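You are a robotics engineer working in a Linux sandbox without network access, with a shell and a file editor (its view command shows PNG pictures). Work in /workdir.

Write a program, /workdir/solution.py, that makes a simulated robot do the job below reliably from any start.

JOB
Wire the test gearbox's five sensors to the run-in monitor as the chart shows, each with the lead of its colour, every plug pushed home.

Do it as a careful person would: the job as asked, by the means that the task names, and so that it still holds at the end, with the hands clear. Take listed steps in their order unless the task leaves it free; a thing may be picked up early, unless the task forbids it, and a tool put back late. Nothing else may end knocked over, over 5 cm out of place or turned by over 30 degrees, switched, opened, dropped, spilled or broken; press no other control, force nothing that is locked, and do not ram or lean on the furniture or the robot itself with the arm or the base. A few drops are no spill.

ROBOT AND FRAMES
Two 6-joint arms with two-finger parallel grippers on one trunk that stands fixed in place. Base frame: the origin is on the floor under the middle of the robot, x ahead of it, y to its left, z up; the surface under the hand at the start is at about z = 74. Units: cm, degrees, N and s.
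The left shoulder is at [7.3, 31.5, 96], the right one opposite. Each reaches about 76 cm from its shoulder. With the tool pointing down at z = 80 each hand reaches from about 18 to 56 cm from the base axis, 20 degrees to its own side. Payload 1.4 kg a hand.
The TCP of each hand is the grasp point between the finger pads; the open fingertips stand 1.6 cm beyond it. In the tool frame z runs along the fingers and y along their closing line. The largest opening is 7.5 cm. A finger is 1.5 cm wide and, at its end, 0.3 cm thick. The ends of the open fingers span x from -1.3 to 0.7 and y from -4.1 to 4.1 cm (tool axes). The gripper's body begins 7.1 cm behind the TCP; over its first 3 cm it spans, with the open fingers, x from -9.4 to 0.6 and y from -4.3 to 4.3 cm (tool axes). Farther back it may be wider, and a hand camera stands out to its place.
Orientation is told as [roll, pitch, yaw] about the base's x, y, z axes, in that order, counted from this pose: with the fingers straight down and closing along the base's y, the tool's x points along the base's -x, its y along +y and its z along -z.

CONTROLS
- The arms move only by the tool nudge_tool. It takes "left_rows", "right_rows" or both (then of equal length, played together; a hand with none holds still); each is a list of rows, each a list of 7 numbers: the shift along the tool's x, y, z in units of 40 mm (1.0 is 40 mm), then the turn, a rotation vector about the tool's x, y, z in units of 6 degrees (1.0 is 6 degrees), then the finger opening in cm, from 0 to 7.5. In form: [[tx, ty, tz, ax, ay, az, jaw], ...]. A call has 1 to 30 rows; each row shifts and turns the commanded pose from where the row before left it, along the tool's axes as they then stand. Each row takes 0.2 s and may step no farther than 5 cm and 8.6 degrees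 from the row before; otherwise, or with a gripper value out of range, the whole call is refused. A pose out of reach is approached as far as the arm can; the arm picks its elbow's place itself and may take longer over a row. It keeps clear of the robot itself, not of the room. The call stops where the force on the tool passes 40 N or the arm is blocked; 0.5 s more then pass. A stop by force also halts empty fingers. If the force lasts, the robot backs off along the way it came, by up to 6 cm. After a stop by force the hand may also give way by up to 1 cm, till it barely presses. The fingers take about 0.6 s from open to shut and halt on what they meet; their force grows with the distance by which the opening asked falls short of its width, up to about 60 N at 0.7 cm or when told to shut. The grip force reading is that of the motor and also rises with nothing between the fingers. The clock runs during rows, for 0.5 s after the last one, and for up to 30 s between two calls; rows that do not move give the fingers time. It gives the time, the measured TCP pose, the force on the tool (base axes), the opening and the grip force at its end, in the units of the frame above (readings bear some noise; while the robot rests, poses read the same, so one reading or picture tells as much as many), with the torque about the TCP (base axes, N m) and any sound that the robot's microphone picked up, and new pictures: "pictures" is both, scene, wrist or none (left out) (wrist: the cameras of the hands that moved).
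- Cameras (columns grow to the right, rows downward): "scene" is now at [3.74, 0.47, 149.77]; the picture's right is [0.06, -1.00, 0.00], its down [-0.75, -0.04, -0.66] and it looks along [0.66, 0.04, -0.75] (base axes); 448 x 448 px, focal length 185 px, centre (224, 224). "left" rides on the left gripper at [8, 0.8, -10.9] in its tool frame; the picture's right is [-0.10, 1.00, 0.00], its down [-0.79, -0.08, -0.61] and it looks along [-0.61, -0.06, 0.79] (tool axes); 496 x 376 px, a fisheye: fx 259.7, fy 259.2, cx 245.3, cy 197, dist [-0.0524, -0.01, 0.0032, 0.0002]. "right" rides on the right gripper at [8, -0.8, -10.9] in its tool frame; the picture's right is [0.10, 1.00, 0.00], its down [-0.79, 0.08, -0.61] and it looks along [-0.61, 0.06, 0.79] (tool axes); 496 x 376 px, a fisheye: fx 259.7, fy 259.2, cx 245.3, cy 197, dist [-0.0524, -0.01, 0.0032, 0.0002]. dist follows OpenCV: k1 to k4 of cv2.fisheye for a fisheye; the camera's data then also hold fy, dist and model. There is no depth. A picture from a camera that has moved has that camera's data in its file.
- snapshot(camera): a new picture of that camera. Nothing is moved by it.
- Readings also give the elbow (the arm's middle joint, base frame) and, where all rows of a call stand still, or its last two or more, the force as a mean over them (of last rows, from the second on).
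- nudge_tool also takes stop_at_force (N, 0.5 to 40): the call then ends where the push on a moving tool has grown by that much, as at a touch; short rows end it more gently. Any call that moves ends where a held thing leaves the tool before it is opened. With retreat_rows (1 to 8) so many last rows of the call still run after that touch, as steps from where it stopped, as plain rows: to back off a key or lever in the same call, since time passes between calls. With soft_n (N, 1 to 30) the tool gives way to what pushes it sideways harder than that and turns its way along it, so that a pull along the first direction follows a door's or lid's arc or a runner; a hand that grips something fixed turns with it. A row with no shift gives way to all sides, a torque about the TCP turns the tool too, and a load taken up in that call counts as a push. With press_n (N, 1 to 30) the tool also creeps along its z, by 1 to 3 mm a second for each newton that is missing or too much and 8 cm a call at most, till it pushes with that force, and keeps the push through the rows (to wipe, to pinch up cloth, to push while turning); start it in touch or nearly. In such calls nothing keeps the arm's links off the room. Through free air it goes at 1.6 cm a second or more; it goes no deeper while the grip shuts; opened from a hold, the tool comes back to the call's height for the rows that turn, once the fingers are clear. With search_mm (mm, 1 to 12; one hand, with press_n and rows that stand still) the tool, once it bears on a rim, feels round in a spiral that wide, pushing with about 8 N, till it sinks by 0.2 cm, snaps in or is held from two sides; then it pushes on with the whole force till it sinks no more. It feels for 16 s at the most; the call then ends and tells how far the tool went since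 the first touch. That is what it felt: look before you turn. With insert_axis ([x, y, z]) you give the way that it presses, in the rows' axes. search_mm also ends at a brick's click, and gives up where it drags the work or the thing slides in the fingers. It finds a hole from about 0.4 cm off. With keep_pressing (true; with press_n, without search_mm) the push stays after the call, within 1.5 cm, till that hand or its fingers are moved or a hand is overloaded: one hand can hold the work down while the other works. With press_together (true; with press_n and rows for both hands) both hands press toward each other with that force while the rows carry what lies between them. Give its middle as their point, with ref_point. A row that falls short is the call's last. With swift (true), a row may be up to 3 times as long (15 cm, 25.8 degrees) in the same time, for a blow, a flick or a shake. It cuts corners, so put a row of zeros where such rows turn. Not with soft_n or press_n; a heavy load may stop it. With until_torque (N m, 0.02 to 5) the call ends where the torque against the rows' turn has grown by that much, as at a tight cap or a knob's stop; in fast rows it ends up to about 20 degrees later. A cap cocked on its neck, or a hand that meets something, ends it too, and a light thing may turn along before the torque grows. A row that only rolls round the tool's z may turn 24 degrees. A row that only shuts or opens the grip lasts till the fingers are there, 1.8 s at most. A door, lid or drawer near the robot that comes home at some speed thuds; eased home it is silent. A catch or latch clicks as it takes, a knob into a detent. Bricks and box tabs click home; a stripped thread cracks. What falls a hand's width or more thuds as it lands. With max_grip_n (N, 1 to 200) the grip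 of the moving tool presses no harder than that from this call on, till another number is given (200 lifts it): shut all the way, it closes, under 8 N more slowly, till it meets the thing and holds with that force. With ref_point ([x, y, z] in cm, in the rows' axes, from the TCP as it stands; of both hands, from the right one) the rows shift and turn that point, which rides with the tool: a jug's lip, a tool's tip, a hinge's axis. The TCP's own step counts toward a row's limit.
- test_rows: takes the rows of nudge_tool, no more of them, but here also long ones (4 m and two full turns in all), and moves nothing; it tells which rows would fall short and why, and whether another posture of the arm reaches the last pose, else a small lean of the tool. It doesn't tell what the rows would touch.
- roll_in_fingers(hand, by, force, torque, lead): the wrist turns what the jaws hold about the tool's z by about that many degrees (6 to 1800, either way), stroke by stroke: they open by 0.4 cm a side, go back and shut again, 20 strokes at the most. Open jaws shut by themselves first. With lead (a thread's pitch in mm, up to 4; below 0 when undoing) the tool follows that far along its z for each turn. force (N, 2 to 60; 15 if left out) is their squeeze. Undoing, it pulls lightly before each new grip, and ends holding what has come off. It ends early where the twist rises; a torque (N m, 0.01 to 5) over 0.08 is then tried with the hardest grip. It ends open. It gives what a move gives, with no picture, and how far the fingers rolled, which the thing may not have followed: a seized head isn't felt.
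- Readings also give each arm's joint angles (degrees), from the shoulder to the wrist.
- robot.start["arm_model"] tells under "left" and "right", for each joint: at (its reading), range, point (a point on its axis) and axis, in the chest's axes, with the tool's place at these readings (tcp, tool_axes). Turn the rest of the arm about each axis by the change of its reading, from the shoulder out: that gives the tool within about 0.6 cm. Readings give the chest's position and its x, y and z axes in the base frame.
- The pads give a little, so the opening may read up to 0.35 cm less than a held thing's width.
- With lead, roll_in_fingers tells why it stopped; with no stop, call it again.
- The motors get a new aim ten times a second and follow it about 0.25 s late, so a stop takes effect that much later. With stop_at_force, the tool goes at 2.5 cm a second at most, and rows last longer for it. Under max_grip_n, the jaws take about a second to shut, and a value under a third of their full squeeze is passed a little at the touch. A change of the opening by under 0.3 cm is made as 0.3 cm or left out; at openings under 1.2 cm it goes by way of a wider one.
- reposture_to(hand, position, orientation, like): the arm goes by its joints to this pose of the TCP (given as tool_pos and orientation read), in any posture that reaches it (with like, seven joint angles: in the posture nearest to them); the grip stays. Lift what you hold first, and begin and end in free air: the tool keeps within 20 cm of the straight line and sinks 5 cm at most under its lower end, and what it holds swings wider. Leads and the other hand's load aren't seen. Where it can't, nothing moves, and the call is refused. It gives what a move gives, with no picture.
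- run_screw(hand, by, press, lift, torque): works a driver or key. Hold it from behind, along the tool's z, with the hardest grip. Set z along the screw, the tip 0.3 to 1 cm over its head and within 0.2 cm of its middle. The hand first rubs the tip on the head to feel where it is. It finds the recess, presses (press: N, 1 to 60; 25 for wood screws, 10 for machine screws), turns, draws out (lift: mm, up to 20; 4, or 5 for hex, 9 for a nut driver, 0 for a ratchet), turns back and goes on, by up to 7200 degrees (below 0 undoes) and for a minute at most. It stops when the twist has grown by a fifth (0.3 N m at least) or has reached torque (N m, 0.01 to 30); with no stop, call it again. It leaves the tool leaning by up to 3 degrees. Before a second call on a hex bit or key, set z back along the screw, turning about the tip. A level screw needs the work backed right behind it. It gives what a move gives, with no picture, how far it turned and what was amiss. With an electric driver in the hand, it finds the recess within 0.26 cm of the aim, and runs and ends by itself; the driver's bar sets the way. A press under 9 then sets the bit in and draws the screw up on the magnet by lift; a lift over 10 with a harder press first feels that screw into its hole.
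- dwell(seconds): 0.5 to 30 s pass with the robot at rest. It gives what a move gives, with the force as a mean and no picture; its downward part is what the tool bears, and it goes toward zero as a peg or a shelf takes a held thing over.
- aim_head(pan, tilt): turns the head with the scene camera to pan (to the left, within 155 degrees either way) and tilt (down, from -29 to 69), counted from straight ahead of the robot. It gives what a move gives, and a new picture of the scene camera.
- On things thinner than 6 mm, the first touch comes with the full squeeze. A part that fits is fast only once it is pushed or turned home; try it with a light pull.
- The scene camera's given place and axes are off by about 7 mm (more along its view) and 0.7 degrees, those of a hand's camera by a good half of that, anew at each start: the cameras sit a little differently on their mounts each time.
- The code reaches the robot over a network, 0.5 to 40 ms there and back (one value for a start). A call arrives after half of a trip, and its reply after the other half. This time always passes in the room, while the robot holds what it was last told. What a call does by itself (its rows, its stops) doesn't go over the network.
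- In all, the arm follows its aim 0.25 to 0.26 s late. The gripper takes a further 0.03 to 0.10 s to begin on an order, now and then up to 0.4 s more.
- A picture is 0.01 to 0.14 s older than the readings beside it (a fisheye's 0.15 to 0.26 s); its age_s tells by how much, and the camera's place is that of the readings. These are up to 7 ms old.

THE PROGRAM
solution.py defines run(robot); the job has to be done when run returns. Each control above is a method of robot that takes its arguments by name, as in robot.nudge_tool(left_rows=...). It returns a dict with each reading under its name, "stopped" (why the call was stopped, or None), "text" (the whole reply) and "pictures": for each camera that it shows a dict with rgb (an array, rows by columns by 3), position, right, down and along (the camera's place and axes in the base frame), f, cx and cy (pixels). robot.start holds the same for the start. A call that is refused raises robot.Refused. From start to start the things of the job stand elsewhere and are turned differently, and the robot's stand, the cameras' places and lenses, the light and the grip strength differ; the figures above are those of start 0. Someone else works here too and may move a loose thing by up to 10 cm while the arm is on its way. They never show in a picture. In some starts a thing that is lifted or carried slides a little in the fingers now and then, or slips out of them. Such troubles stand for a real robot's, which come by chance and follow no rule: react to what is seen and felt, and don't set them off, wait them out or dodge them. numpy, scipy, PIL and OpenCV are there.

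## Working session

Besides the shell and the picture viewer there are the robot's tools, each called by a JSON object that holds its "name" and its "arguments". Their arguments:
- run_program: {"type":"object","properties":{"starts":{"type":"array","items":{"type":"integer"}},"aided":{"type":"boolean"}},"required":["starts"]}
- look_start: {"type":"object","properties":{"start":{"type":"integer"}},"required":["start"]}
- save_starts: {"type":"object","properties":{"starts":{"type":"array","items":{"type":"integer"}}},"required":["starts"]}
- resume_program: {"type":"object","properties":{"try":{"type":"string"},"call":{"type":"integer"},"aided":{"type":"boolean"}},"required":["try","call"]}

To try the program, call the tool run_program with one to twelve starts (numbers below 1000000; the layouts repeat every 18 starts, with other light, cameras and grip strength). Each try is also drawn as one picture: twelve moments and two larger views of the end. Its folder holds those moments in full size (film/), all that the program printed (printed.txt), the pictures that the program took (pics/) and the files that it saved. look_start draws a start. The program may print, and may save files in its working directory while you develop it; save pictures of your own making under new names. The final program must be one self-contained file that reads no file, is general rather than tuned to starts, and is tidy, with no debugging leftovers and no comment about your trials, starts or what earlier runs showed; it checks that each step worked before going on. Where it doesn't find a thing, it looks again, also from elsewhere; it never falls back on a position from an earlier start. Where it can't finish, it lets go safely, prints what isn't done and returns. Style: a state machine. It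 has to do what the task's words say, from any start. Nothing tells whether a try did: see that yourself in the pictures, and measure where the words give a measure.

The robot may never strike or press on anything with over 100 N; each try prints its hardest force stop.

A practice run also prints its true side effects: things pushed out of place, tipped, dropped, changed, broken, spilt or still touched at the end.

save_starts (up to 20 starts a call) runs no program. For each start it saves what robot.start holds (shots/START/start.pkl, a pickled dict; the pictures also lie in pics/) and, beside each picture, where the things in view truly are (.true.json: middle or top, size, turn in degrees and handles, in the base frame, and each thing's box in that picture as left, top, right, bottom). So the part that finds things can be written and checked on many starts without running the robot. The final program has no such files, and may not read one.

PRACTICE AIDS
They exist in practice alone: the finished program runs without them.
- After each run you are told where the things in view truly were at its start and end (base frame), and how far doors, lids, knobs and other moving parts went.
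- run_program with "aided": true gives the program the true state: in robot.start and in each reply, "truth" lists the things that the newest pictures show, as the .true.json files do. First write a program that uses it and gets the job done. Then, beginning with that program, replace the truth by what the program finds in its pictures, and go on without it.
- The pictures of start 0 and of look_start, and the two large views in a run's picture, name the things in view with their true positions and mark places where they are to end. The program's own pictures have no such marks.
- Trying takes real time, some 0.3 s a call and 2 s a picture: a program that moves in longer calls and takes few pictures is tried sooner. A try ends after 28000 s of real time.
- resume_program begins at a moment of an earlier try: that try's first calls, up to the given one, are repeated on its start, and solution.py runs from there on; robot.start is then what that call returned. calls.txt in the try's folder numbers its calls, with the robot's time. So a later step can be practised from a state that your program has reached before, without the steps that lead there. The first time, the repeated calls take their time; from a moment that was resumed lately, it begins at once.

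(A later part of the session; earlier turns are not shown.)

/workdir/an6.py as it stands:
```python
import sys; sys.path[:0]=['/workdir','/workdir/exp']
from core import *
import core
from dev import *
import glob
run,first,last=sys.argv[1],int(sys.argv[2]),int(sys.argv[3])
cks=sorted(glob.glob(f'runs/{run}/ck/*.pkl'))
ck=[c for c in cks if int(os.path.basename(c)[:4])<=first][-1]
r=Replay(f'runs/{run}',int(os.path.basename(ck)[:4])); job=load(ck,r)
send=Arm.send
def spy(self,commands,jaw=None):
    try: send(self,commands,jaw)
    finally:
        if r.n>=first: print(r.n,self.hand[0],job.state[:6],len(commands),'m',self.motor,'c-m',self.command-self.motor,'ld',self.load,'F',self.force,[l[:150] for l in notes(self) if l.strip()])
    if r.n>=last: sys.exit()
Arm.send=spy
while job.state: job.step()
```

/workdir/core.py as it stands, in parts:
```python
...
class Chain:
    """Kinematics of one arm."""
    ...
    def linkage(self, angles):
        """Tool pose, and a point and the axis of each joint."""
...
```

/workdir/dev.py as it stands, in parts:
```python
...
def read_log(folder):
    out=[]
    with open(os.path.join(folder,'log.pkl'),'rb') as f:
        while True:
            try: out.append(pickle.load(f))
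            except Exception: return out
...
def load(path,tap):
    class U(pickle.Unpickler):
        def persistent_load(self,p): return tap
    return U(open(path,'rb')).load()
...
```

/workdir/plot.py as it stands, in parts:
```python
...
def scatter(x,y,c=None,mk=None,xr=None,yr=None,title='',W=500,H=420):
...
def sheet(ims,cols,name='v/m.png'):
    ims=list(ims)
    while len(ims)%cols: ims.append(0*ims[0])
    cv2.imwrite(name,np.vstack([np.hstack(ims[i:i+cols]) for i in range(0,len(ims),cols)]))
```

```bash
cd /workdir && cat runs/024_start0/dev.txt | cut -c1-200 | head -150
```

```text
20 calibrated left 5 22.00 [48.47 -3.32 -0.64]
23 survey 34.00 {red:[<50.0,46.3,74.75,174>,<50.4,51.1,74.75,174>] green:[<36.2,35.0,74.75,160>,<37.7,39.5,74.75,160>] white:[<38.8,54.8,74.75,177>,<39.0,59.5,74.75,177>]}
26 survey 52.00 {red:[<50.0,46.7,74.75,175>] green:[<37.6,39.8,74.75,160>,<35.8,35.4,74.75,161>] white:[<38.6,55.2,74.75,176>]}
48 calibrated right 5 12.00 [47.93 -3.6  -1.4 ]
51 survey -24.00 {yellow:[<38.7,-28.7,74.75,-171>,<39.2,-33.4,74.75,-171>] blue:[<34.8,-46.9,74.75,162>,<36.4,-42.5,74.75,162>]}
54 survey -42.00 {yellow:[<39.0,-34.0,74.75,-173>,<38.2,-29.3,74.75,-173>] blue:[<36.1,-43.0,74.75,161>,<34.6,-47.6,74.75,161>]}
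55 lead yellow [[-99.24,yellow],[1.04,red],[0.82,blue],[0.74,green],[0.26,white]]
58 survey -25.60 {yellow:[<39.3,-33.6,74.75,-171>,<38.6,-28.9,74.75,-171>]}
61 survey -20.90 {yellow:[<38.6,-28.8,74.75,-171>,<39.3,-33.5,74.75,-171>]}
64 hover <38.9,-29.0,74.75,-173> 0.67 0.00 False right
64 above <38.4,-29.0,74.81,-171> -0.70 0.89
67 low <38.5,-28.9,74.62,-171> -0.43 0.75  T [37.6, -28.8, 74.7]/-171/90 [38.4, -33.5, 74.7]/-171/90
70 gripping [ 0.05 -0.05  0.15] [-1.6 -0.3  0.7]
71 gripped 1.40 False False
71 spot <37.5,-21.3,74.75,-84> None 0.66
73 hung
74 over spot
75 laid  T [29.7, -5.9, 107.7]/-133/80 [37.5, -24.4, 74.7]/68/90
77 set down  T [36.8, 16.5, 74.7]/-261/90 [37.1, -23.3, 74.7]/65/90
80 survey -23.00 {yellow:[<37.2,-22.1,74.75,-116>]}
85 hover <36.7,-23.8,74.75,-116> 0.73 0.00 True left
88 hover <36.6,-25.4,74.75,-119> 0.68 6.00 True left
91 hover <36.9,-24.3,74.75,-119> 0.72 12.00 True left
91 above <37.3,-23.0,75.54,-117> -2.39 0.81
94 low <37.3,-22.9,75.39,-117> -1.88 0.84  T [36.8, 16.5, 74.7]/-261/90 [37.1, -23.3, 74.7]/65/90
96 gripping [0.05 0.05 0.07] [ 1.7 -0.6  1.4]
97 gripped 1.40 True True
97 spot <37.8,-9.3,74.75,-84> 0 0.76
99 hung
100 over spot
101 laid  T [34.3, -8.1, 74.8]/77/90 [38.6, 9.4, 116.5]/-211/107
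104 held [0,2,3] 1.40 0.75 [-0.2  -0.03  0.15] 0.59 <41.4,27.3,77.27,-1>  T [40.5, -5.8, 74.8]/13/90 [40.5, 27.7, 77.3]/-180/87
105 before [-0.13 -0.02 -0.05]
106 entered 1.49 [2.19 0.18 0.25] [-11.4   0.5   1.1]
108 held [1,2,3,4] 1.40 0.85 [-0.45  0.04  0.08] 1.45 <46.5,27.4,79.11,-1>  T [40.5, -5.8, 74.8]/11/90 [46.2, 27.8, 79.1]/-180/88
108 check 0.85 [0.07 0.06] [ 0.17  1.31 -0.05]
109 pushed -0.45 [-3.6  0.4  3.9]
113 seat 0 [2,1,3] 0.02 0.85  T [40.5, -5.8, 74.8]/12/90 [48.0, 27.8, 79.0]/-180/90
113 released 0.02
116 survey -11.01 {}
119 survey -12.00 {}
122 survey 4.00 {yellow:[<39.0,-6.3,74.75,-14>]}
125 hover <39.6,-6.4,74.75,-13> 0.65 0.00 True left
125 above <39.1,-6.2,74.89,-17> -0.98 0.97
128 low <39.1,-6.1,75.00,-17> -1.27 0.83  T [40.5, -5.8, 74.8]/12/90 [48.0, 27.8, 79.0]/-180/90
131 gripping [-0.07 -0.04  0.09] [-0.2 -0.4  0.3]
132 gripped 1.40 True True
135 held [6,5,7,4,9,3,2] 1.40 0.87 [-0.17 -0.03  0.08] -0.79 <40.1,-13.6,76.92,-2>  T [40.5, -13.2, 76.8]/55/90 [48.0, 27.8, 79.0]/-180/90
138 before [-0.1   0.05  0.06]
139 entered 0.52 [ 1.22 -0.09  0.9 ] [-15.2   7.9   3.5]
142 before [-0.01  0.02 -0.04]
143 entered 0.50 [ 1.22  0.78 -0.21] [-14.8   6.5   0.7]
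147 before [-0.11  0.02  0.06]
148 entered 0.51 [ 1.22  0.7  -0.06] [-13.9   7.4   1.1]
155 before [0.   0.   0.01]
156 entered 0.53 [ 1.24  0.54 -0.22] [-14.1   6.5   0.3]
158 before [-0.05 -0.02  0.04]
159 entered 0.50 [1.2  0.06 0.81] [-14.2   6.1   2.3]
163 before [0.28 0.04 0.02]
164 entered 0.57 [ 1.29  1.   -0.59] [-12.1   6.5   0.5]
172 before [ 0.35 -0.07 -0.04]
173 entered 0.57 [1.29 0.54 0.25] [-14.3   6.1   2.6]
177 held [4,3,5,2,7,9] 1.40 0.90 [-0.02  0.    0.  ] -0.18 <39.9,-13.2,75.77,-2>  T [40.3, -12.7, 75.7]/-167/90 [48.0, 27.8, 79.0]/-180/90
181 before [-0.09  0.01 -0.02]
182 entered 0.46 [ 1.15 -0.14  0.89] [-13.9   2.3   3.4]
190 before [-0.04  0.19 -0.11]
191 entered 0.45 [1.17 0.84 0.  ] [-14.4   6.9   1.1]
198 before [-0.23  0.03  0.01]
199 entered 0.46 [ 1.18  0.86 -0.58] [-12.8   6.6  -0.5]
207 before [-0.25 -0.06  0.02]
208 entered 1.91 [2.61 0.28 0.39] [-7.9  5.3 -0.9]
210 held [4,5,6,8,9] 1.40 0.85 [-0.35  0.03  0.09] 2.40 <46.0,-14.0,79.11,-1>  T [46.7, -13.4, 79.0]/-54/89 [48.0, 27.8, 79.0]/-180/90
210 check 1.31 [0.01 0.04] [-0.29  2.53 -0.1 ]
211 pushed -0.57 [-2.5 -1.4  2.5]
215 seat 7 [6,5,8,4,9] -0.13 1.00  T [48.0, -13.4, 79.0]/-237/91 [48.0, 27.8, 79.0]/-180/90
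215 released -0.13
215 lead white [[1.04,red],[0.45,blue],[0.73,green],[0.43,white]]
218 survey 52.00 {white:[<38.5,54.6,74.75,176>]}
221 hover <38.4,55.0,74.75,176> 0.74 0.00 False left
221 above <38.1,55.1,74.75,176> -0.38 0.78
224 low <38.0,55.0,74.72,176> -1.93 0.85  T [36.5, 59.9, 74.7]/-182/90 [36.3, 55.1, 74.7]/-182/90
226 gripping [-0.14  0.04  0.06] [-0.2 -0.2 -1. ]
227 gripped 1.40 False False
227 spot <39.3,52.6,74.75,81> None 0.17
229 hung
230 over spot
231 laid  T [36.9, 53.8, 74.7]/20/90 [28.8, 31.5, 108.9]/-175/76
233 set down  T [40.5, 52.5, 74.7]/-59/90 [36.8, -0.9, 74.7]/-246/90
236 survey 51.00 {white:[<41.2,50.5,74.75,100>]}
239 hover <40.9,50.8,74.75,100> 0.80 0.00 True left
239 above <41.0,50.7,74.82,100> 4.19 1.00
242 low <41.0,50.6,74.83,100> 3.18 0.96  T [40.5, 52.5, 74.7]/-59/90 [36.8, -0.9, 74.7]/-246/90
244 gripping [-0.1  -0.04 -0.03] [0.2 0.1 0.6]
245 gripped 1.37 True True
245 spot <39.3,52.6,74.75,81> 4 0.43
247 hung
249 over spot
250 laid  T [40.2, 32.4, 117.1]/-85/114 [40.1, 48.9, 74.9]/-154/90
253 held [3,2,4,1,5,6] 1.37 0.73 [ 0.14 -0.03 -0.15] -0.25 <41.2,5.8,77.20,-1>  T [41.2, 6.3, 77.2]/-72/93 [40.2, 48.6, 74.7]/-243/89
254 before [-0.08  0.01  0.05]
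255 entered 1.16 [1.87 0.26 0.04] [-10.2   3.2   0.4]
257 held [2,1,3,5,6] 1.37 0.70 [ 0.06 -0.01 -0.08] -3.10 <46.1,5.4,78.91,-2>  T [46.1, 6.0, 78.9]/-79/92 [40.2, 48.5, 74.7]/65/90
257 check 0.96 [-0.01  0.  ] [ 0.2  -2.52 -0.48]
258 pushed -0.25 [-0.7 -2.   2. ]
262 seat 4 [3,2,1,5,6] -0.01 0.87  T [48.0, 6.0, 79.0]/17/90 [40.3, 48.6, 74.7]/-246/87
262 released -0.01
265 survey 50.99 {white:[<39.1,47.5,74.75,24>]}
268 hover <39.2,47.9,74.75,23> 0.79 0.00 True left
268 above <39.1,47.8,74.78,23> 5.12 1.00
271 low <39.1,47.9,74.60,23> 4.43 0.96  T [48.0, 6.0, 79.0]/17/90 [40.3, 48.6, 74.7]/-246/87
273 gripping [-0.09 -0.07  0.09] [ 0.5 -0.2  2.2]
274 gripped 1.40 True True
278 held [5,9] 1.40 0.66 [ 0.11 -0.05 -0.04] -1.95 <40.1,-24.5,77.17,-1>  T [48.0, 6.0, 79.0]/8/90 [40.5, -24.1, 77.1]/-177/91
281 before [-0.27  0.02 -0.  ]
282 entered 0.67 [ 1.36 -0.23  1.17] [-14.5   8.1   2. ]
290 before [ 0.    0.03 -0.07]
291 entered 0.68 [ 1.4   0.85 -0.11] [-14.5   9.1   0.7]
299 before [-0.02  0.1  -0.18]
300 entered 0.70 [ 1.42  0.97 -0.03] [-13.8   8.6   0.8]
306 before [-0.09  0.01 -0.02]
307 entered 0.71 [ 1.44  1.05 -0.49] [-14.1   9.4  -0.4]
310 before [-0.16  0.03  0.01]
311 entered 0.67 [1.37 0.06 1.04] [-13.8   6.1   2.9]
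319 before [-0.11  0.1  -0.08]
320 entered 0.72 [ 1.45  1.37 -1.  ] [-13.4   8.7  -0.2]
328 before [ 0.11  0.19 -0.2 ]
329 entered 2.31 [3.01 0.18 1.04] [-8.2  2.7 -1.5]
331 held [5,6,8] 1.40 0.75 [-0.22  0.03  0.17] -9.64 <46.1,-24.2,79.40,2>  T [48.0, 6.0, 79.0]/-12/90 [46.7, -23.8, 79.0]/-178/91
331 check 1.70 [0.3  0.62] [-20.8  -10.33   1.91]
335 held [6,8] 1.40 0.74 [ 0.12 -0.01 -0.16] 5.72 <45.9,-24.3,79.28,5>  T [48.0, 6.0, 79.0]/-12/90 [46.7, -23.8, 78.9]/-174/92
335 !! white, aim: the plug sits askew in the fingers
336 placing <39.2,52.6,74.75,73>
339 set down  T [48.0, 6.0, 79.0]/-13/90 [40.0, 53.2, 74.9]/89/81
342 survey 51.00 {}
345 survey 52.00 {}
348 survey 36.00 {}
351 survey 56.00 {}
354 survey 46.00 {}
357 survey 20.00 {}
360 survey 4.00 {}
363 survey -12.00 {}
367 survey -28.00 {}
370 survey -44.00 {}
373 survey -36.00 {}
376 survey -46.00 {}
380 seat 4 [1,2,3,5,6] -0.03 0.88  T [48.0, 6.0, 79.0]/-15/90 [35.1, 9.8, 75.0]/-5/90
384 unplugged -4.83
384 spot <39.2,52.6,74.75,81> 4 0.43
386 hung
387 over spot
```

```bash
cd /workdir && grep -h "entered\|check\|before" runs/024_start[12]/dev.txt | cut -c1-200 | head -120
```

```text
177 before [-0.24 -0.08 -0.05]
178 entered 1.37 [ 2.06  0.22 -0.05] [-10.7  -0.1  -1.6]
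180 check 1.32 [-0.02  0.  ] [-0.08 -0.78 -0.89]
230 before [ 0.06 -0.01 -0.15]
231 entered 1.98 [2.66 0.5  1.31] [-11.7   6.3   1.6]
233 check 1.74 [0.15 1.32] [ 0.05 -4.24  0.01]
242 before [ 0.24 -0.06 -0.02]
243 entered 2.08 [2.77 0.42 1.5 ] [-11.9   6.6   1. ]
245 check 1.59 [-0.11  1.49] [-0.23 -1.15 -0.03]
252 before [-0.15  0.02 -0.03]
253 entered 1.84 [2.52 0.42 1.29] [-11.5   4.5   1.9]
255 check 1.41 [-0.01  1.31] [ 0.09 -1.48 -0.26]
284 before [-0.57 -0.04 -0.06]
285 entered 1.27 [1.95 0.41 0.19] [-11.9   6.2   0.1]
287 check 0.83 [0.15 0.07] [ 0.37  0.91 -0.66]
426 before [ 0.44  0.16 -0.03]
427 entered 0.95 [ 1.64  0.5  -0.06] [-14.2   1.    2.7]
429 check 0.55 [ 0.04 -0.04] [ 0.34 -0.87 -1.16]
440 before [0.62 0.08 0.1 ]
441 entered 1.60 [2.28 0.53 0.25] [-12.5   2.2   3.1]
443 check 1.25 [0.06 0.01] [ 0.12  1.21 -0.4 ]
472 before [ 0.29  0.04 -0.27]
473 entered 0.16 [ 0.84  0.64 -0.22] [-17.1   8.4   2.4]
481 before [ 0.33  0.5  -0.99]
482 entered 0.23 [ 0.89  1.11 -1.01] [-15.    7.2   2.4]
490 before [-0.14  0.46 -0.99]
491 entered 0.24 [ 0.9   0.86 -0.51] [-15.8   8.5   2.4]
499 before [-0.1   0.44 -0.85]
500 entered 0.24 [ 0.89  1.09 -0.83] [-16.    9.5   2.2]
508 before [ 0.31  0.43 -0.23]
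509 entered 0.26 [ 0.93  0.95 -0.28] [-16.6   8.9   2.4]
517 before [-0.09  0.59 -1.27]
518 entered 0.22 [ 0.87  1.32 -1.31] [-15.1   7.2   2. ]
526 before [-0.07  0.44 -0.96]
527 entered 0.24 [ 0.9   1.27 -0.84] [-15.6   8.6   3.3]
538 before [ 0.25  0.54 -0.74]
539 entered 0.26 [ 0.91  1.16 -0.74] [-16.6   9.3   2.7]
547 before [-0.13  0.61 -1.26]
548 entered 0.46 [ 1.11  1.35 -0.83] [-15.1   6.1   2.5]
556 before [ 0.07  0.14 -0.36]
557 entered 0.47 [ 1.12  1.43 -1.29] [-15.4   7.8   1. ]
565 before [ 0.25  0.57 -0.67]
566 entered 0.49 [ 1.15  1.3  -0.54] [-15.7   7.1   1.6]
574 before [-0.12  0.7  -1.42]
575 entered 0.46 [ 1.09  1.47 -1.31] [-15.7   8.7   1.5]
583 before [ 0.19  0.34 -0.61]
584 entered 0.44 [ 1.11  0.9  -0.29] [-16.3   8.1   2.7]
592 before [ 0.55  0.96 -0.87]
593 entered 0.48 [ 1.14  1.29 -0.85] [-15.2   6.9   2.6]
604 before [ 0.28  0.6  -0.79]
605 entered 0.65 [ 1.31  0.84 -0.12] [-13.8   4.4   2.8]
613 before [-0.16  0.74 -1.55]
614 entered 0.67 [ 1.3   1.74 -1.07] [-14.9   9.    1.4]
622 before [-0.2   0.67 -1.29]
623 entered 0.69 [ 1.35  1.19 -0.38] [-15.5   8.6   2.4]
631 before [-0.12  0.54 -1.24]
632 entered 0.68 [ 1.33  1.   -0.75] [-13.9   6.8   1.8]
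640 before [ 0.34  0.48 -0.69]
641 entered 2.27 [2.95 0.61 0.29] [-9.8  3.3 -0.2]
643 check 2.18 [-0.4  -0.89] [-20.46  13.09  -3.3 ]
669 before [0.01 0.03 0.06]
670 entered 1.06 [1.75 0.15 0.11] [-13.3   0.4   4.6]
672 check 0.74 [0.05 0.01] [-0.17 -2.03  0.75]
705 before [ 0.47  0.42 -0.04]
706 entered 1.85 [2.53 0.58 0.21] [-12.8   3.6   1.5]
708 check 1.36 [0.09 0.01] [-0.41  0.63 -0.6 ]
730 before [-0.14  0.03 -0.02]
731 entered 1.30 [ 2.   -0.    0.63] [-15.2   0.9   6. ]
733 check 0.47 [-0.19  0.71] [-0.15  1.86  0.55]
741 before [-0.2  -0.05 -0.01]
742 entered 1.41 [2.1  0.26 0.09] [-8.4  0.5 -2.5]
744 check 1.11 [-0.07  0.02] [-0.26  0.9  -0.07]
835 before [-0.2  -0.07  0.03]
836 entered -0.03 [0.67 0.03 0.32] [-16.9   4.7   4. ]
844 before [ 0.31 -0.03 -0.04]
845 entered 1.10 [ 1.78  0.43 -0.13] [-10.7   2.8   0.1]
847 check 0.90 [0.16 0.03] [ 0.08  0.21 -0.56]
901 before [ 0.25 -0.07 -0.01]
902 entered 0.90 [1.58 0.54 0.18] [-13.    1.4   2.4]
904 check 0.57 [0.1  0.12] [ 0.83  0.6  -0.81]
170 before [-0.36 -0.01 -0.04]
171 entered 1.81 [ 2.52 -0.38  0.23] [-11.4  -5.9   0.4]
173 check 1.25 [-0.09  0.04] [19.76  0.7   0.52]
199 before [-0.18  0.01  0.08]
200 entered 1.55 [ 2.26 -0.25  0.08] [-9.4 -0.9 -0.4]
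202 check 1.19 [-0.06  0.03] [ 0.08 -0.17  0.04]
232 before [-0.24 -0.05  0.04]
233 entered 1.54 [2.23 0.32 0.25] [-9.   3.3 -0.2]
235 check 1.27 [-0.04  0.04] [-0.6  -0.48  0.2 ]
268 before [-0.23  0.1  -0.06]
269 entered 0.50 [ 1.2  -0.13  1.13] [-15.6   8.6   2.9]
277 before [ 0.17 -0.03  0.06]
278 entered 0.61 [ 1.29  1.07 -0.41] [-13.4   8.3   0.6]
286 before [-0.32 -0.14  0.4 ]
287 entered 0.45 [1.13 0.73 0.12] [-14.7   8.8   2.3]
295 before [-0.41  0.06 -0.01]
296 entered 0.59 [ 1.26  1.44 -0.92] [-13.7   7.2   0.4]
303 before [-0.09  0.01  0.01]
304 entered 0.66 [ 1.36 -0.3   1.53] [-13.1   4.7   3.4]
312 before [-0.34  0.17 -0.03]
313 entered 0.60 [ 1.28  1.37 -1.02] [-13.3   8.6   0.3]
316 before [-0.03  0.01  0.  ]
317 entered 2.17 [2.86 0.33 0.84] [-9.6  4.2 -1.1]
319 check 2.04 [-0.02  0.04] [-20.38  -1.65   0.25]
369 before [-0.49  0.09 -0.01]
370 entered 0.13 [ 0.83 -0.    0.54] [-14.6   4.5   3.7]
378 before [ 0.24  0.07 -0.04]
379 entered 1.26 [1.95 0.4  0.02] [-9.5  3.8 -1.7]
381 check 0.97 [0.01 0.1 ] [-0.08  0.35  0.05]
476 before [-0.4  -0.07 -0.07]
477 entered -0.06 [0.63 0.16 0.35] [-16.1  -6.    3.2]
481 before [-0.04  0.01 -0.  ]
482 entered 1.36 [ 2.07 -0.37  0.03] [-7.4 -2.8 -2.1]
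484 check 1.05 [-0.07  0.03] [0.05 0.6  0.4 ]
549 before [-0.5   0.09 -0.04]
550 entered 0.16 [0.86 0.06 0.73] [-19.1   6.    6.4]
558 before [-0.08  0.08 -0.06]
559 entered 1.25 [1.95 0.39 0.01] [-8.9  3.4 -1.9]
561 check 0.63 [0.03 0.04] [-0.16  0.92 -0.11]
591 before [-0.27 -0.03  0.05]
```

```bash
cd /workdir && python an6.py 024_start0 136 142; python - <<'E'
import sys; sys.path[:0]=['/workdir']
from dev import *
L={e[0]:e for e in read_log('runs/024_start0')}
print(L[109][3]['text']); print(L[109][3].keys()); print(L[109][3].get('heard'))
print(L[0][3]['arm_model'])
E
```

```text
136 l enter 4 m [ 57.43  56.99  65.3   29.91 125.47  51.26] c-m [-0.38  1.57 -0.91  0.28 -0.78 -0.71] ld [0. 0. 0. 0. 0. 0.] F [-2.4  4.5  1.1] []
137 l enter 1 m [ 57.47  57.12  66.41  28.59 125.51  51.29] c-m [-0.26  0.38  1.4  -1.73 -0.53 -1.12] ld [0. 0. 0. 0. 0. 0.] F [ 0.7 -1.5  1.1] []
138 l enter 1 m [ 57.45  57.12  66.41  28.61 125.41  51.29] c-m [-0.19  0.38  0.48 -0.49 -1.03 -0.51] ld [0. 0. 0. 0. 0. 0.] F [-1.   2.2  0.2] []
139 l enter 6 m [ 56.41  59.73  59.16  33.84 125.31  49.41] c-m [-3.65  1.09 -0.94 -8.19  3.85 -0.79] ld [-2.46 -0.56 -0.99 -5.97  5.31  0.02] F [-15.2   7.9   3.5] []
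140 l enter 3 m [ 58.08  58.86  65.8   29.71 125.7   52.29] c-m [ 0.42 -2.33  1.   -1.17  1.53  0.82] ld [0. 0. 0. 0. 0. 0.] F [ 2.7 -4.7 -1.4] []
141 l enter 2 m [ 57.45  58.88  65.52  30.12 125.91  51.52] c-m [-0.42 -2.18 -1.18  0.6   1.2  -0.95] ld [0. 0. 0. 0. 0. 0.] F [ 0.3  0.3 -1.1] []
142 l enter 1 m [ 57.48  58.94  62.03  33.19 126.53  52.62] c-m [-0.25 -0.57 -0.7   0.57  1.01  0.94] ld [0. 0. 0. 0. 0. 0.] F [-0.3  0.3 -0.8] []
time: 176.5
left_tool_pos: [46.14, 27.79, 79.63]
left_orientation: [-3.1, -47.2, 4.6]
left_contact_force: [-3.6, 0.4, 3.9]
left_mean force: [-4.41, -0.43, 4.47]
left_ft_torque: [0.05, -0.2, 0.02]
left_gripper_width: 1.4
left_grasp_force: 60.1
left_joint angles: [3.8, 22.2, 0.0, 139.0, -28.4, 93.1, 5.7]
left_elbow: [18.0, 29.2, 120.4]
right_tool_pos: [28.12, -44.5, 96.6]
right_orientation: [-2.7, -23.9, -28.7]
right_contact_force: [0.7, 0.0, -0.8]
right_mean force: [0.53, -0.24, -1.01]
right_ft_torque: [-0.03, -0.01, -0.05]
right_gripper_width: 1.48
right_grasp_force: 0.1
right_joint angles: [-31.9, -14.3, 0.0, 120.9, 49.4, 91.5, -2.9]
right_elbow: [2.19, -27.61, 121.6]
left joints allow a turn about the tool's z of: [130.0, -110.0]
chest position: [-0.01, -0.01, 96.0]
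chest axes: [[1.0, 0.0, 0.0002], [0.0, 1.0, 0.0], [-0.0002, 0.0, 1.0]]
head pan, tilt: [3.2, 48.8]
heard: snap
dict_keys(['stopped', 'text', 'time', 'left_tool_pos', 'left_orientation', 'left_contact_force', 'left_mean force', 'left_ft_torque', 'left_gripper_width', 'left_grasp_force', 'left_joint angles', 'left_elbow', 'right_tool_pos', 'right_orientation', 'right_contact_force', 'right_mean force', 'right_ft_torque', 'right_gripper_width', 'right_grasp_force', 'right_joint angles', 'right_elbow', "left joints allow a turn about the tool's z of", 'chest position', 'chest axes', 'head pan, tilt', 'heard', 'truth', 'pictures'])
snap
{'left': {'at': [-48.61, 26.26, 0.0, 93.84, 59.12, 90.1, -47.62], 'range': [[-148.0, 173.0], [-88.0, 118.0], [0.0, 0.0], [2.0, 175.0], [-88.0, 88.0], [2.0, 178.0], [-118.0, 118.0]], 'point': [[6.0, 30.0, -4.09], [7.32, 31.5, 0.0], [7.32, 31.5, 0.0], [15.05, 40.26, 23.68], [31.05, 58.42, 16.58], [33.73, 61.46, 9.23], [31.14, 58.54, 5.65]], 'axis': [[0.0, 0.0, -1.0], [-0.7502, 0.6612, 0.0], [0.0, 0.0, 0.0], [-0.7502, 0.6612, 0.0], [-0.7502, 0.6612, 0.0], [0.6611, 0.7502, 0.0136], [-0.0077, -0.0114, 0.9999]], 'slides': [False, False, False, False, False, False, False], 'tcp': [26.85, 58.61, -7.48], 'tool_axes': [[-0.9998, -0.0172, -0.0079], [-0.0173, 0.9998, 0.0112], [0.0077, 0.0114, -0.9999]]}, 'right': {'at': [-0.4, 26.78, 0.0, 93.69, 59.26, 89.13, -0.8], 'range': [[-148.0, 173.0], [-88.0, 118.0], [0.0, 0.0], [2.0, 175.0], [-88.0, 88.0], [2.0, 178.0], [-118.0, 118.0]], 'point': [[6.0, -30.0, -4.09], [8.0, -30.01, 0.0], [8.0, -30.01, 0.0], [19.9, -30.09, 23.57], [44.05, -30.26, 16.31], [48.04, -30.29, 8.93], [44.1, -30.21, 5.38]], 'axis': [[0.0, 0.0, 1.0], [0.007, 1.0, 0.0], [0.0, 0.0, 0.0], [0.007, 1.0, 0.0], [0.007, 1.0, 0.0], [-1.0, 0.007, -0.0046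], [0.0047, 0.0151, -0.9999]], 'slides': [False, False, False, False, False, False, False], 'tcp': [39.77, -30.04, -7.73], 'tool_axes': [[-1.0, -0.007, -0.0048], [-0.007, 0.9999, 0.0151], [0.0047, 0.0151, -0.9999]]}}
```

```bash
cd /workdir && cat an8.py; python - <<'E'
import pickle,numpy as np
D=pickle.load(open('/workdir/data/fr.pkl','rb')); print(len(D),D[0].keys())
E
```

```text
import sys; sys.path[:0]=['/workdir','/workdir/exp']
from core import *
import core
from dev import *
import glob
D=[]
for s,last in ((0,932),(1,905),(2,690),(3,150)):
    run=f'024_start{s}'
    L=read_log('runs/'+run); st=unpack(L[0][3])
    ch={h:Chain(st,h) for h in HANDS}; cmd={}; mot={}; cq={}
    for n,name,kw,r in L[1:last]:
        if isinstance(r,str) or name=='snapshot': continue
        for h in HANDS:
            c=ch[h]
            turn=Rotation.from_euler("xyz",r[h+"_orientation"],degrees=True).as_matrix(); reading=frame(r[h+"_tool_pos"],turn@TOOL_DOWN)
            m=np.array(r[h+"_joint angles"],float)[c.used]
            if name=='reposture_to' and kw['hand']==h:
                cmd[h]=frame(kw['position'],Rotation.from_euler("xyz",kw['orientation'],degrees=True).as_matrix()@TOOL_DOWN); cq[h]=c.solve(cmd[h],m,exact=False)
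            elif name=='nudge_tool' and h+'_rows' in kw:
                qs=[cq[h]]
                for row in kw[h+'_rows']:
                    cmd[h]=cmd[h]@frame(np.array(row[:3])*4,rot(np.array(row[3:6])*6)); qs.append(c.solve(cmd[h],qs[-1],exact=False))
                cq[h]=qs[-1]
                if r['stopped']: cmd[h]=reading; cq[h]=c.solve(reading,m,exact=False)
                else:
                    q=np.array(qs)
                    mm=c.solve(reading,m,exact=False)
                    _,pts,ax=c.linkage(m); tool=c.forward(m)
                    D.append(dict(s=s,n=n,h=h,q=q,m=mm,mj=m,m0=mot[h],F=np.array(r[h+'_contact_force']),pts=pts,ax=ax,tool=tool))
            mot[h]=c.solve(reading,m,exact=False)
pickle.dump(D,open('data/fr.pkl','wb')); print(len(D))
1711 dict_keys(['s', 'n', 'h', 'q', 'm', 'mj', 'm0', 'F', 'pts', 'ax', 'tool'])
```

```bash
cd /workdir && cat > an12.py <<'E'
import sys; sys.path[:0]=['/workdir']
from core import *
from dev import *
from plot import *
D=pickle.load(open('data/fr.pkl','rb'))
lim={0:559,1:181,2:657,3:150}
F0=np.array([.41,.28,.79,.65,.73,.71]);F1=np.array([0,.12,.02,.27,.72,0]);K=np.array([0,-.03,0,-.26,-.39,0]);B=np.array([0,.06,-.2,0,0,0])
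def grav(d):
    p=d['pts']; com=[(p[1]+p[2])/2,(p[2]+p[3])/2,(p[3]+p[4])/2,p[5],(d['tool'][:3,3]+p[5])/2]; mass=[1.2,1.0,.4,.4,.7]
    return np.array([sum(m*np.cross(c-p[j],[0,0,-9.8])@d['ax'][j]/100 for c,m in list(zip(com,mass))[[0,0,1,2,3,4][j]:]) for j in range(6)])
R=[]
for d in D:
    if d['n']>lim[d['s']] or np.abs(d['F'][0])>8 or len(d['q'])>4: continue
    g=grav(d); f=F0+F1*abs(g); b=K*g+B
    x=d['q'][-1]-d['m0']-b; y=d['m']-d['m0']
    for j in range(6): R.append((j,x[j]-np.sign(x[j])*f[j],np.sign(x[j]),y[j],d['s'],f[j]))
R=np.array(R); j,x,sg,y,s,f=R.T
print(len(R))
sheet([scatter((x*sg)[j==k],(y*sg)[j==k],s[j==k],sg[j==k],xr=(-1.2,1.8),yr=(-.3,1.8),title=str(k)) for k in range(6)],3)
E
python an12.py
```

```text
2370
```

View /workdir/v/m.png

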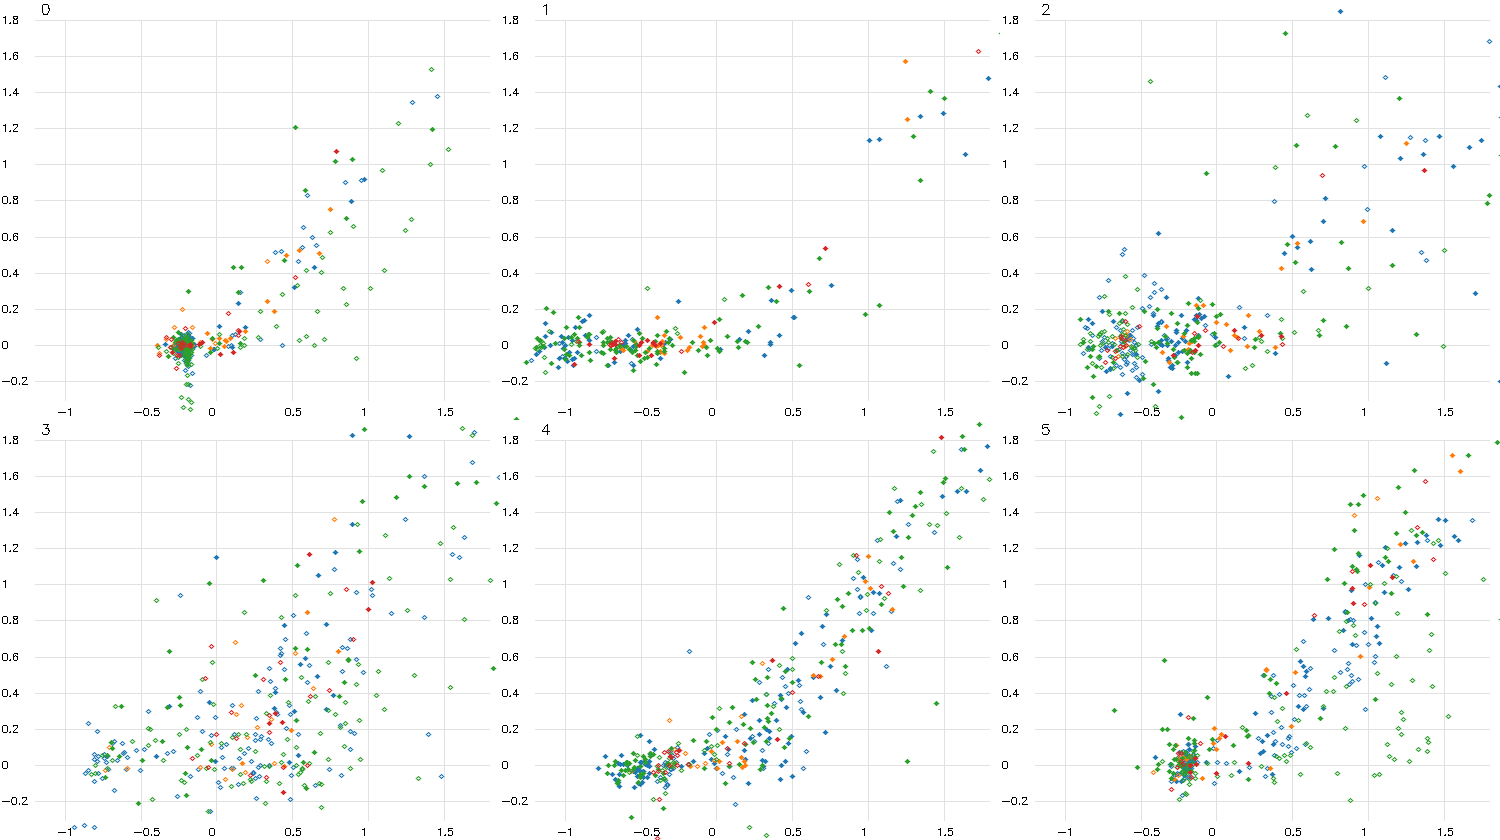

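```bash
cd /workdir && cat > an13.py <<'E'
import sys; sys.path[:0]=['/workdir']
from core import *
from dev import *
from plot import *
D=pickle.load(open('data/fr.pkl','rb'))
lim={0:559,1:181,2:657,3:150}
F0=np.array([.41,.28,.79,.65,.73,.71]);F1=np.array([0,.12,.02,.27,.72,0]);K=np.array([0,-.03,0,-.26,-.39,0]);B=np.array([0,.06,-.2,0,0,0])
def grav(d):
    p=d['pts']; com=[(p[1]+p[2])/2,(p[2]+p[3])/2,(p[3]+p[4])/2,p[5],(d['tool'][:3,3]+p[5])/2]; mass=[1.2,1.0,.4,.4,.7]
    return np.array([sum(m*np.cross(c-p[j],[0,0,-9.8])@d['ax'][j]/100 for c,m in list(zip(com,mass))[[0,0,1,2,3,4][j]:]) for j in range(6)])
R=[]
for d in D:
    if d['n']>lim[d['s']] or np.abs(d['F'][0])>8 or len(d['q'])<4: continue
    g=grav(d); f=F0+F1*abs(g); b=K*g+B
    for j in range(6):
        q=d['q'][:,j]; last=q[-3]-q[-4]; tot=d['m'][j]-d['m0'][j]; steps=np.diff(q[:-2])
        if abs(tot)<0.3 or np.sign(last)!=np.sign(tot) or (np.sign(steps[-4:])!=np.sign(tot)).any(): continue
        sg=np.sign(tot)
        R.append((d['s'],d['h']=='left',d['n'],j,sg,q[-1]-d['m'][j]-b[j]-sg*f[j],abs(last),abs(tot),g[j],d['m'][j]))
R=np.array(R); s,h,n,j,sg,e,v,tot,g,m=R.T
k=(s==0)&(h==1)
sheet([scatter(n[k&(j==i)],e[k&(j==i)],np.digitize(np.minimum(v,tot)[k&(j==i)],[.5,1.5,4]),sg[k&(j==i)],yr=(-1.2,1.2),title=str(i),W=760,H=300) for i in range(6)],2)
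for i in range(6):
    kk=j==i
    print(i,[ (np.round(np.median((e*sg)[kk&(np.digitize(np.minimum(v,tot),[.5,1,2,4])==b)]),2),np.round(1.48*np.median(np.abs((e*sg)[kk&(np.digitize(np.minimum(v,tot),[.5,1,2,4])==b)]-np.median((e*sg)[kk&(np.digitize(np.minimum(v,tot),[.5,1,2,4])==b)]))),2)) for b in range(5)])
E
python an13.py 2>&1 | sed 's/np.float64//g'
```

```text
0 [((-0.01), (0.24)), ((-0.01), (0.22)), ((-0.03), (0.22)), ((-0.21), (0.3)), ((-0.31), (0.25))]
1 [((0.03), (0.35)), ((0.16), (0.37)), ((0.08), (0.33)), ((-0.02), (0.28)), ((-0.02), (0.31))]
2 [((0.0), (0.58)), ((0.16), (0.36)), ((0.07), (0.53)), ((0.07), (0.4)), ((-0.04), (0.61))]
3 [((0.05), (0.42)), ((-0.04), (0.34)), ((0.1), (0.51)), ((0.04), (0.57)), ((0.21), (0.54))]
4 [((-0.01), (0.2)), ((0.05), (0.19)), ((0.0), (0.21)), ((0.01), (0.16)), ((0.12), (0.16))]
5 [((0.05), (0.29)), ((0.1), (0.18)), ((0.01), (0.25)), ((0.07), (0.24)), ((0.21), (0.28))]
```

View /workdir/v/m.png

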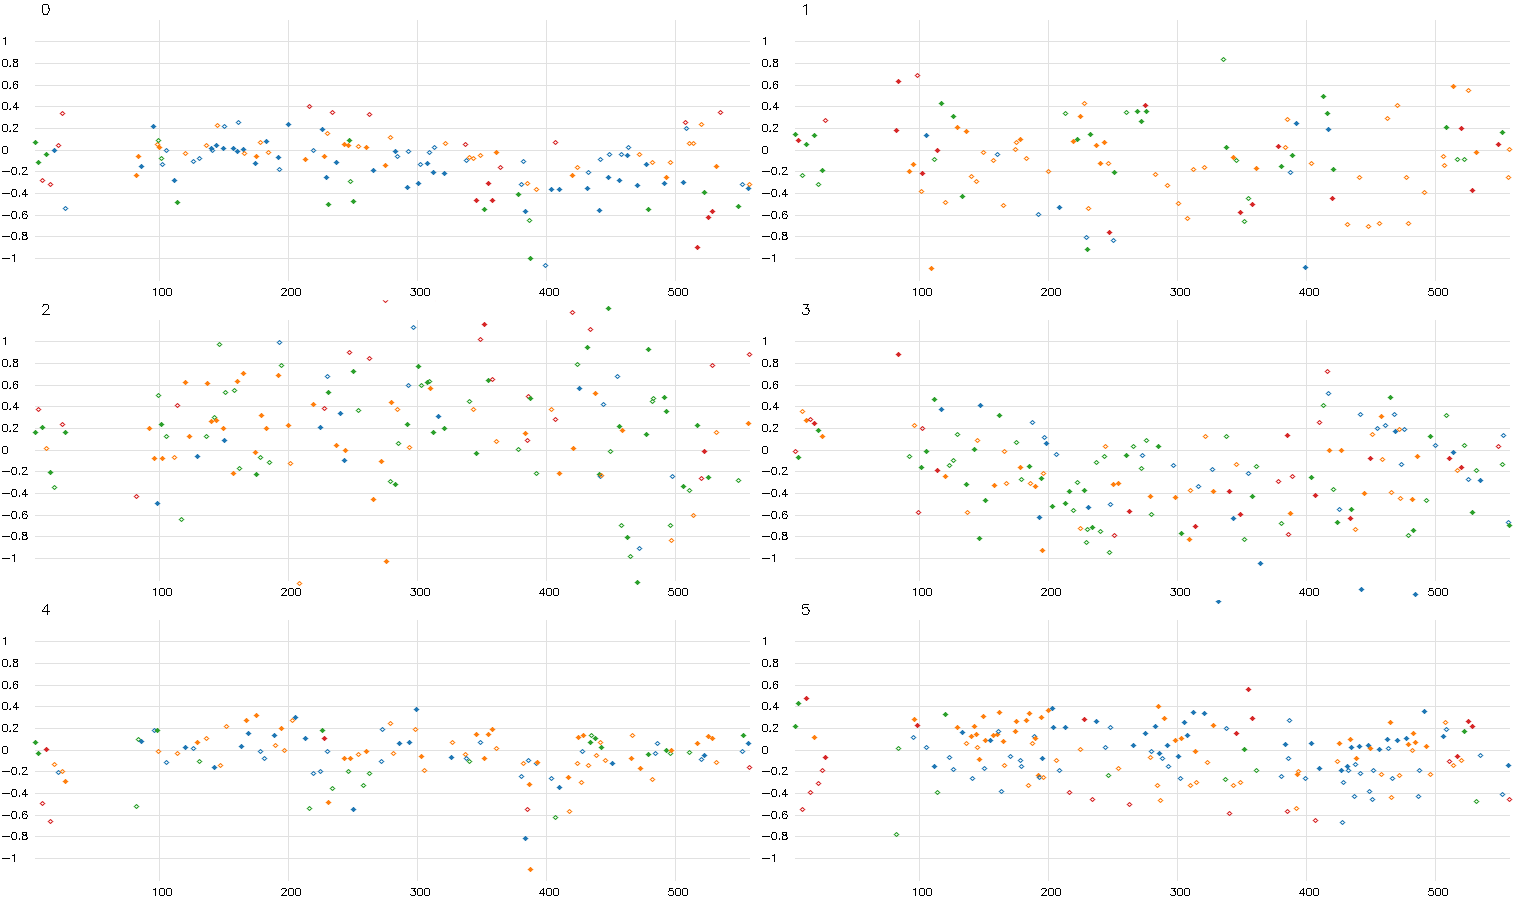

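```bash
cd /workdir && python an6.py 024_start1 212 221 | cut -c1-330; python - <<'E'
import sys; sys.path[:0]=['/workdir']
from core import *
from dev import *
L={e[0]:e for e in read_log('runs/024_start1')}
ch=Chain(L[0][3],'left')
for n in (213,216,219):
    r=L[n][3]
    if 'left_joint angles' in r:
        m=np.array(r['left_joint angles'])[ch.used]; t,p,a=ch.linkage(m); print(n,m); print(p, t[:3,3])
print([ (t['name'],t.get('centre'),t.get('size')) for t in L[0][3]['truth'] if 'plug' not in t['name']])
E
sed -n 30,45p runs/024_start1/dev.txt | cut -c1-200
```

```text
213 l take_p 6 m [ 39.99  52.86  81.78  42.76  44.11 -94.31] c-m [ 0.33  1.43  0.79 -1.22 -1.19 -0.25] ld [0. 0. 0. 0. 0. 0.] F [0.4 0.3 2. ] []
216 l take_p 1 m [ 39.62  53.14  82.02  40.91  43.62 -92.47] c-m [-0.56  2.01  1.2  -1.32 -1.04  0.77] ld [0. 0. 0. 0. 0. 0.] F [-1.5  0.1  3.9] ['the left forearm leant on something, up to 5 N']
217 l take_p 1 m [ 39.64  52.75  83.58  37.35  43.49 -90.93] c-m [-0.24  0.9   1.84 -0.4  -0.36  0.21] ld [0. 0. 0. 0. 0. 0.] F [ 1.4 -2.3  1.9] ['the left forearm leant on something, up to 9 N']
218 l take_p 1 m [ 39.64  52.62  84.07  36.37  43.62 -90.6 ] c-m [-0.21  0.64  2.08 -0.43  1.73 -0.11] ld [0. 0. 0. 0. 0. 0.] F [ 0.5 -2.2  1.5] ['the left forearm leant on something, up to 8 N']
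219 l take_p 0 m [ 39.67  52.6   84.17  36.07  43.62 -90.46] c-m [-0.24  0.66  1.99 -0.13  1.73 -0.25] ld [0. 0. 0. 0. 0. 0.] F [ 1.9 -0.6  5. ] ['the left forearm leant on something, up to 6 N']
221 l aim 32 m [ 62.61  53.89  76.18  21.68 129.42  51.9 ] c-m [ 0.4   1.43 -0.5  -0.43  1.14  0.87] ld [0. 0. 0. 0. 0. 0.] F [0.5 0.2 0.5] []
213 [ 40.   52.8  81.8  42.8  44.1 -94.3]
[[  6.01  30.02  91.92]
 [  7.54  28.73  96.01]
 [ 23.65  15.21 111.97]
 [ 40.24   1.3   99.04]
 [ 43.52  -1.46  91.83]
 [ 38.95  -0.93  89.19]] [35.55 -6.37 76.95]
216 [ 39.6  53.1  82.   40.9  43.6 -92.5]
[[  6.01  30.02  91.92]
 [  7.55  28.74  96.01]
 [ 23.81  15.28 111.86]
 [ 40.42   1.56  98.74]
 [ 43.85  -1.29  91.63]
 [ 39.31  -0.85  88.93]] [36.   -6.49 76.75]
219 [ 39.7  52.6  84.2  36.1  43.6 -90.5]
[[  6.01  30.02  91.92]
 [  7.55  28.74  96.01]
 [ 23.68  15.34 112.04]
 [ 39.95   1.84  98.29]
 [ 43.67  -1.25  91.44]
 [ 39.25  -0.9   88.53]] [36.32 -6.86 76.41]
[('yellow lead', [53.6, -40.5, 74.4], None), ('red lead', [59.6, 42.7, 74.4], None), ('blue lead', [65.0, -46.9, 74.3], None), ('green lead', [57.9, 34.9, 75.2], None), ('white lead', [51.8, 47.1, 74.3], None)]
96 laid  T [29.1, 14.2, 108.3]/56/78 [36.4, -10.9, 74.7]/36/90
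98 set down  T [37.5, 41.3, 75.0]/-30/90 [37.7, -9.3, 74.7]/-260/90
101 survey -13.00 {}
104 survey 41.01 {yellow:[<37.9,41.3,74.75,151>]}
107 hover <37.9,41.3,74.75,152> 0.62 0.00 False left
107 above <36.6,42.0,75.26,155> -3.24 0.67
110 low <36.8,42.0,75.05,156> -1.54 0.53  T [37.5, 41.2, 75.0]/-30/90 [37.7, -9.3, 74.7]/-260/90
111 gripping [-0.15 -0.06 -0.05] [-1.1  0.4  1.8]
113 !! yellow, take_plug: the fingers shut to 1.78 cm, so not on the plug alone
118 survey 38.72 {yellow:[<37.9,41.0,74.75,151>]}
121 hover <38.0,41.2,74.75,153> 0.63 0.00 False left
121 above <36.8,41.9,75.16,157> -1.94 0.68
124 low <36.9,41.8,74.97,158> -0.87 0.51  T [37.5, 41.2, 75.0]/-28/90 [37.7, -9.3, 74.7]/-260/90
125 gripping [-0.18 -0.18 -0.08] [-0.3  0.6  2. ]
127 !! yellow, take_plug: the fingers shut to 1.85 cm, so not on the plug alone
132 survey 38.42 {yellow:[<38.0,40.9,74.75,155>]}
```

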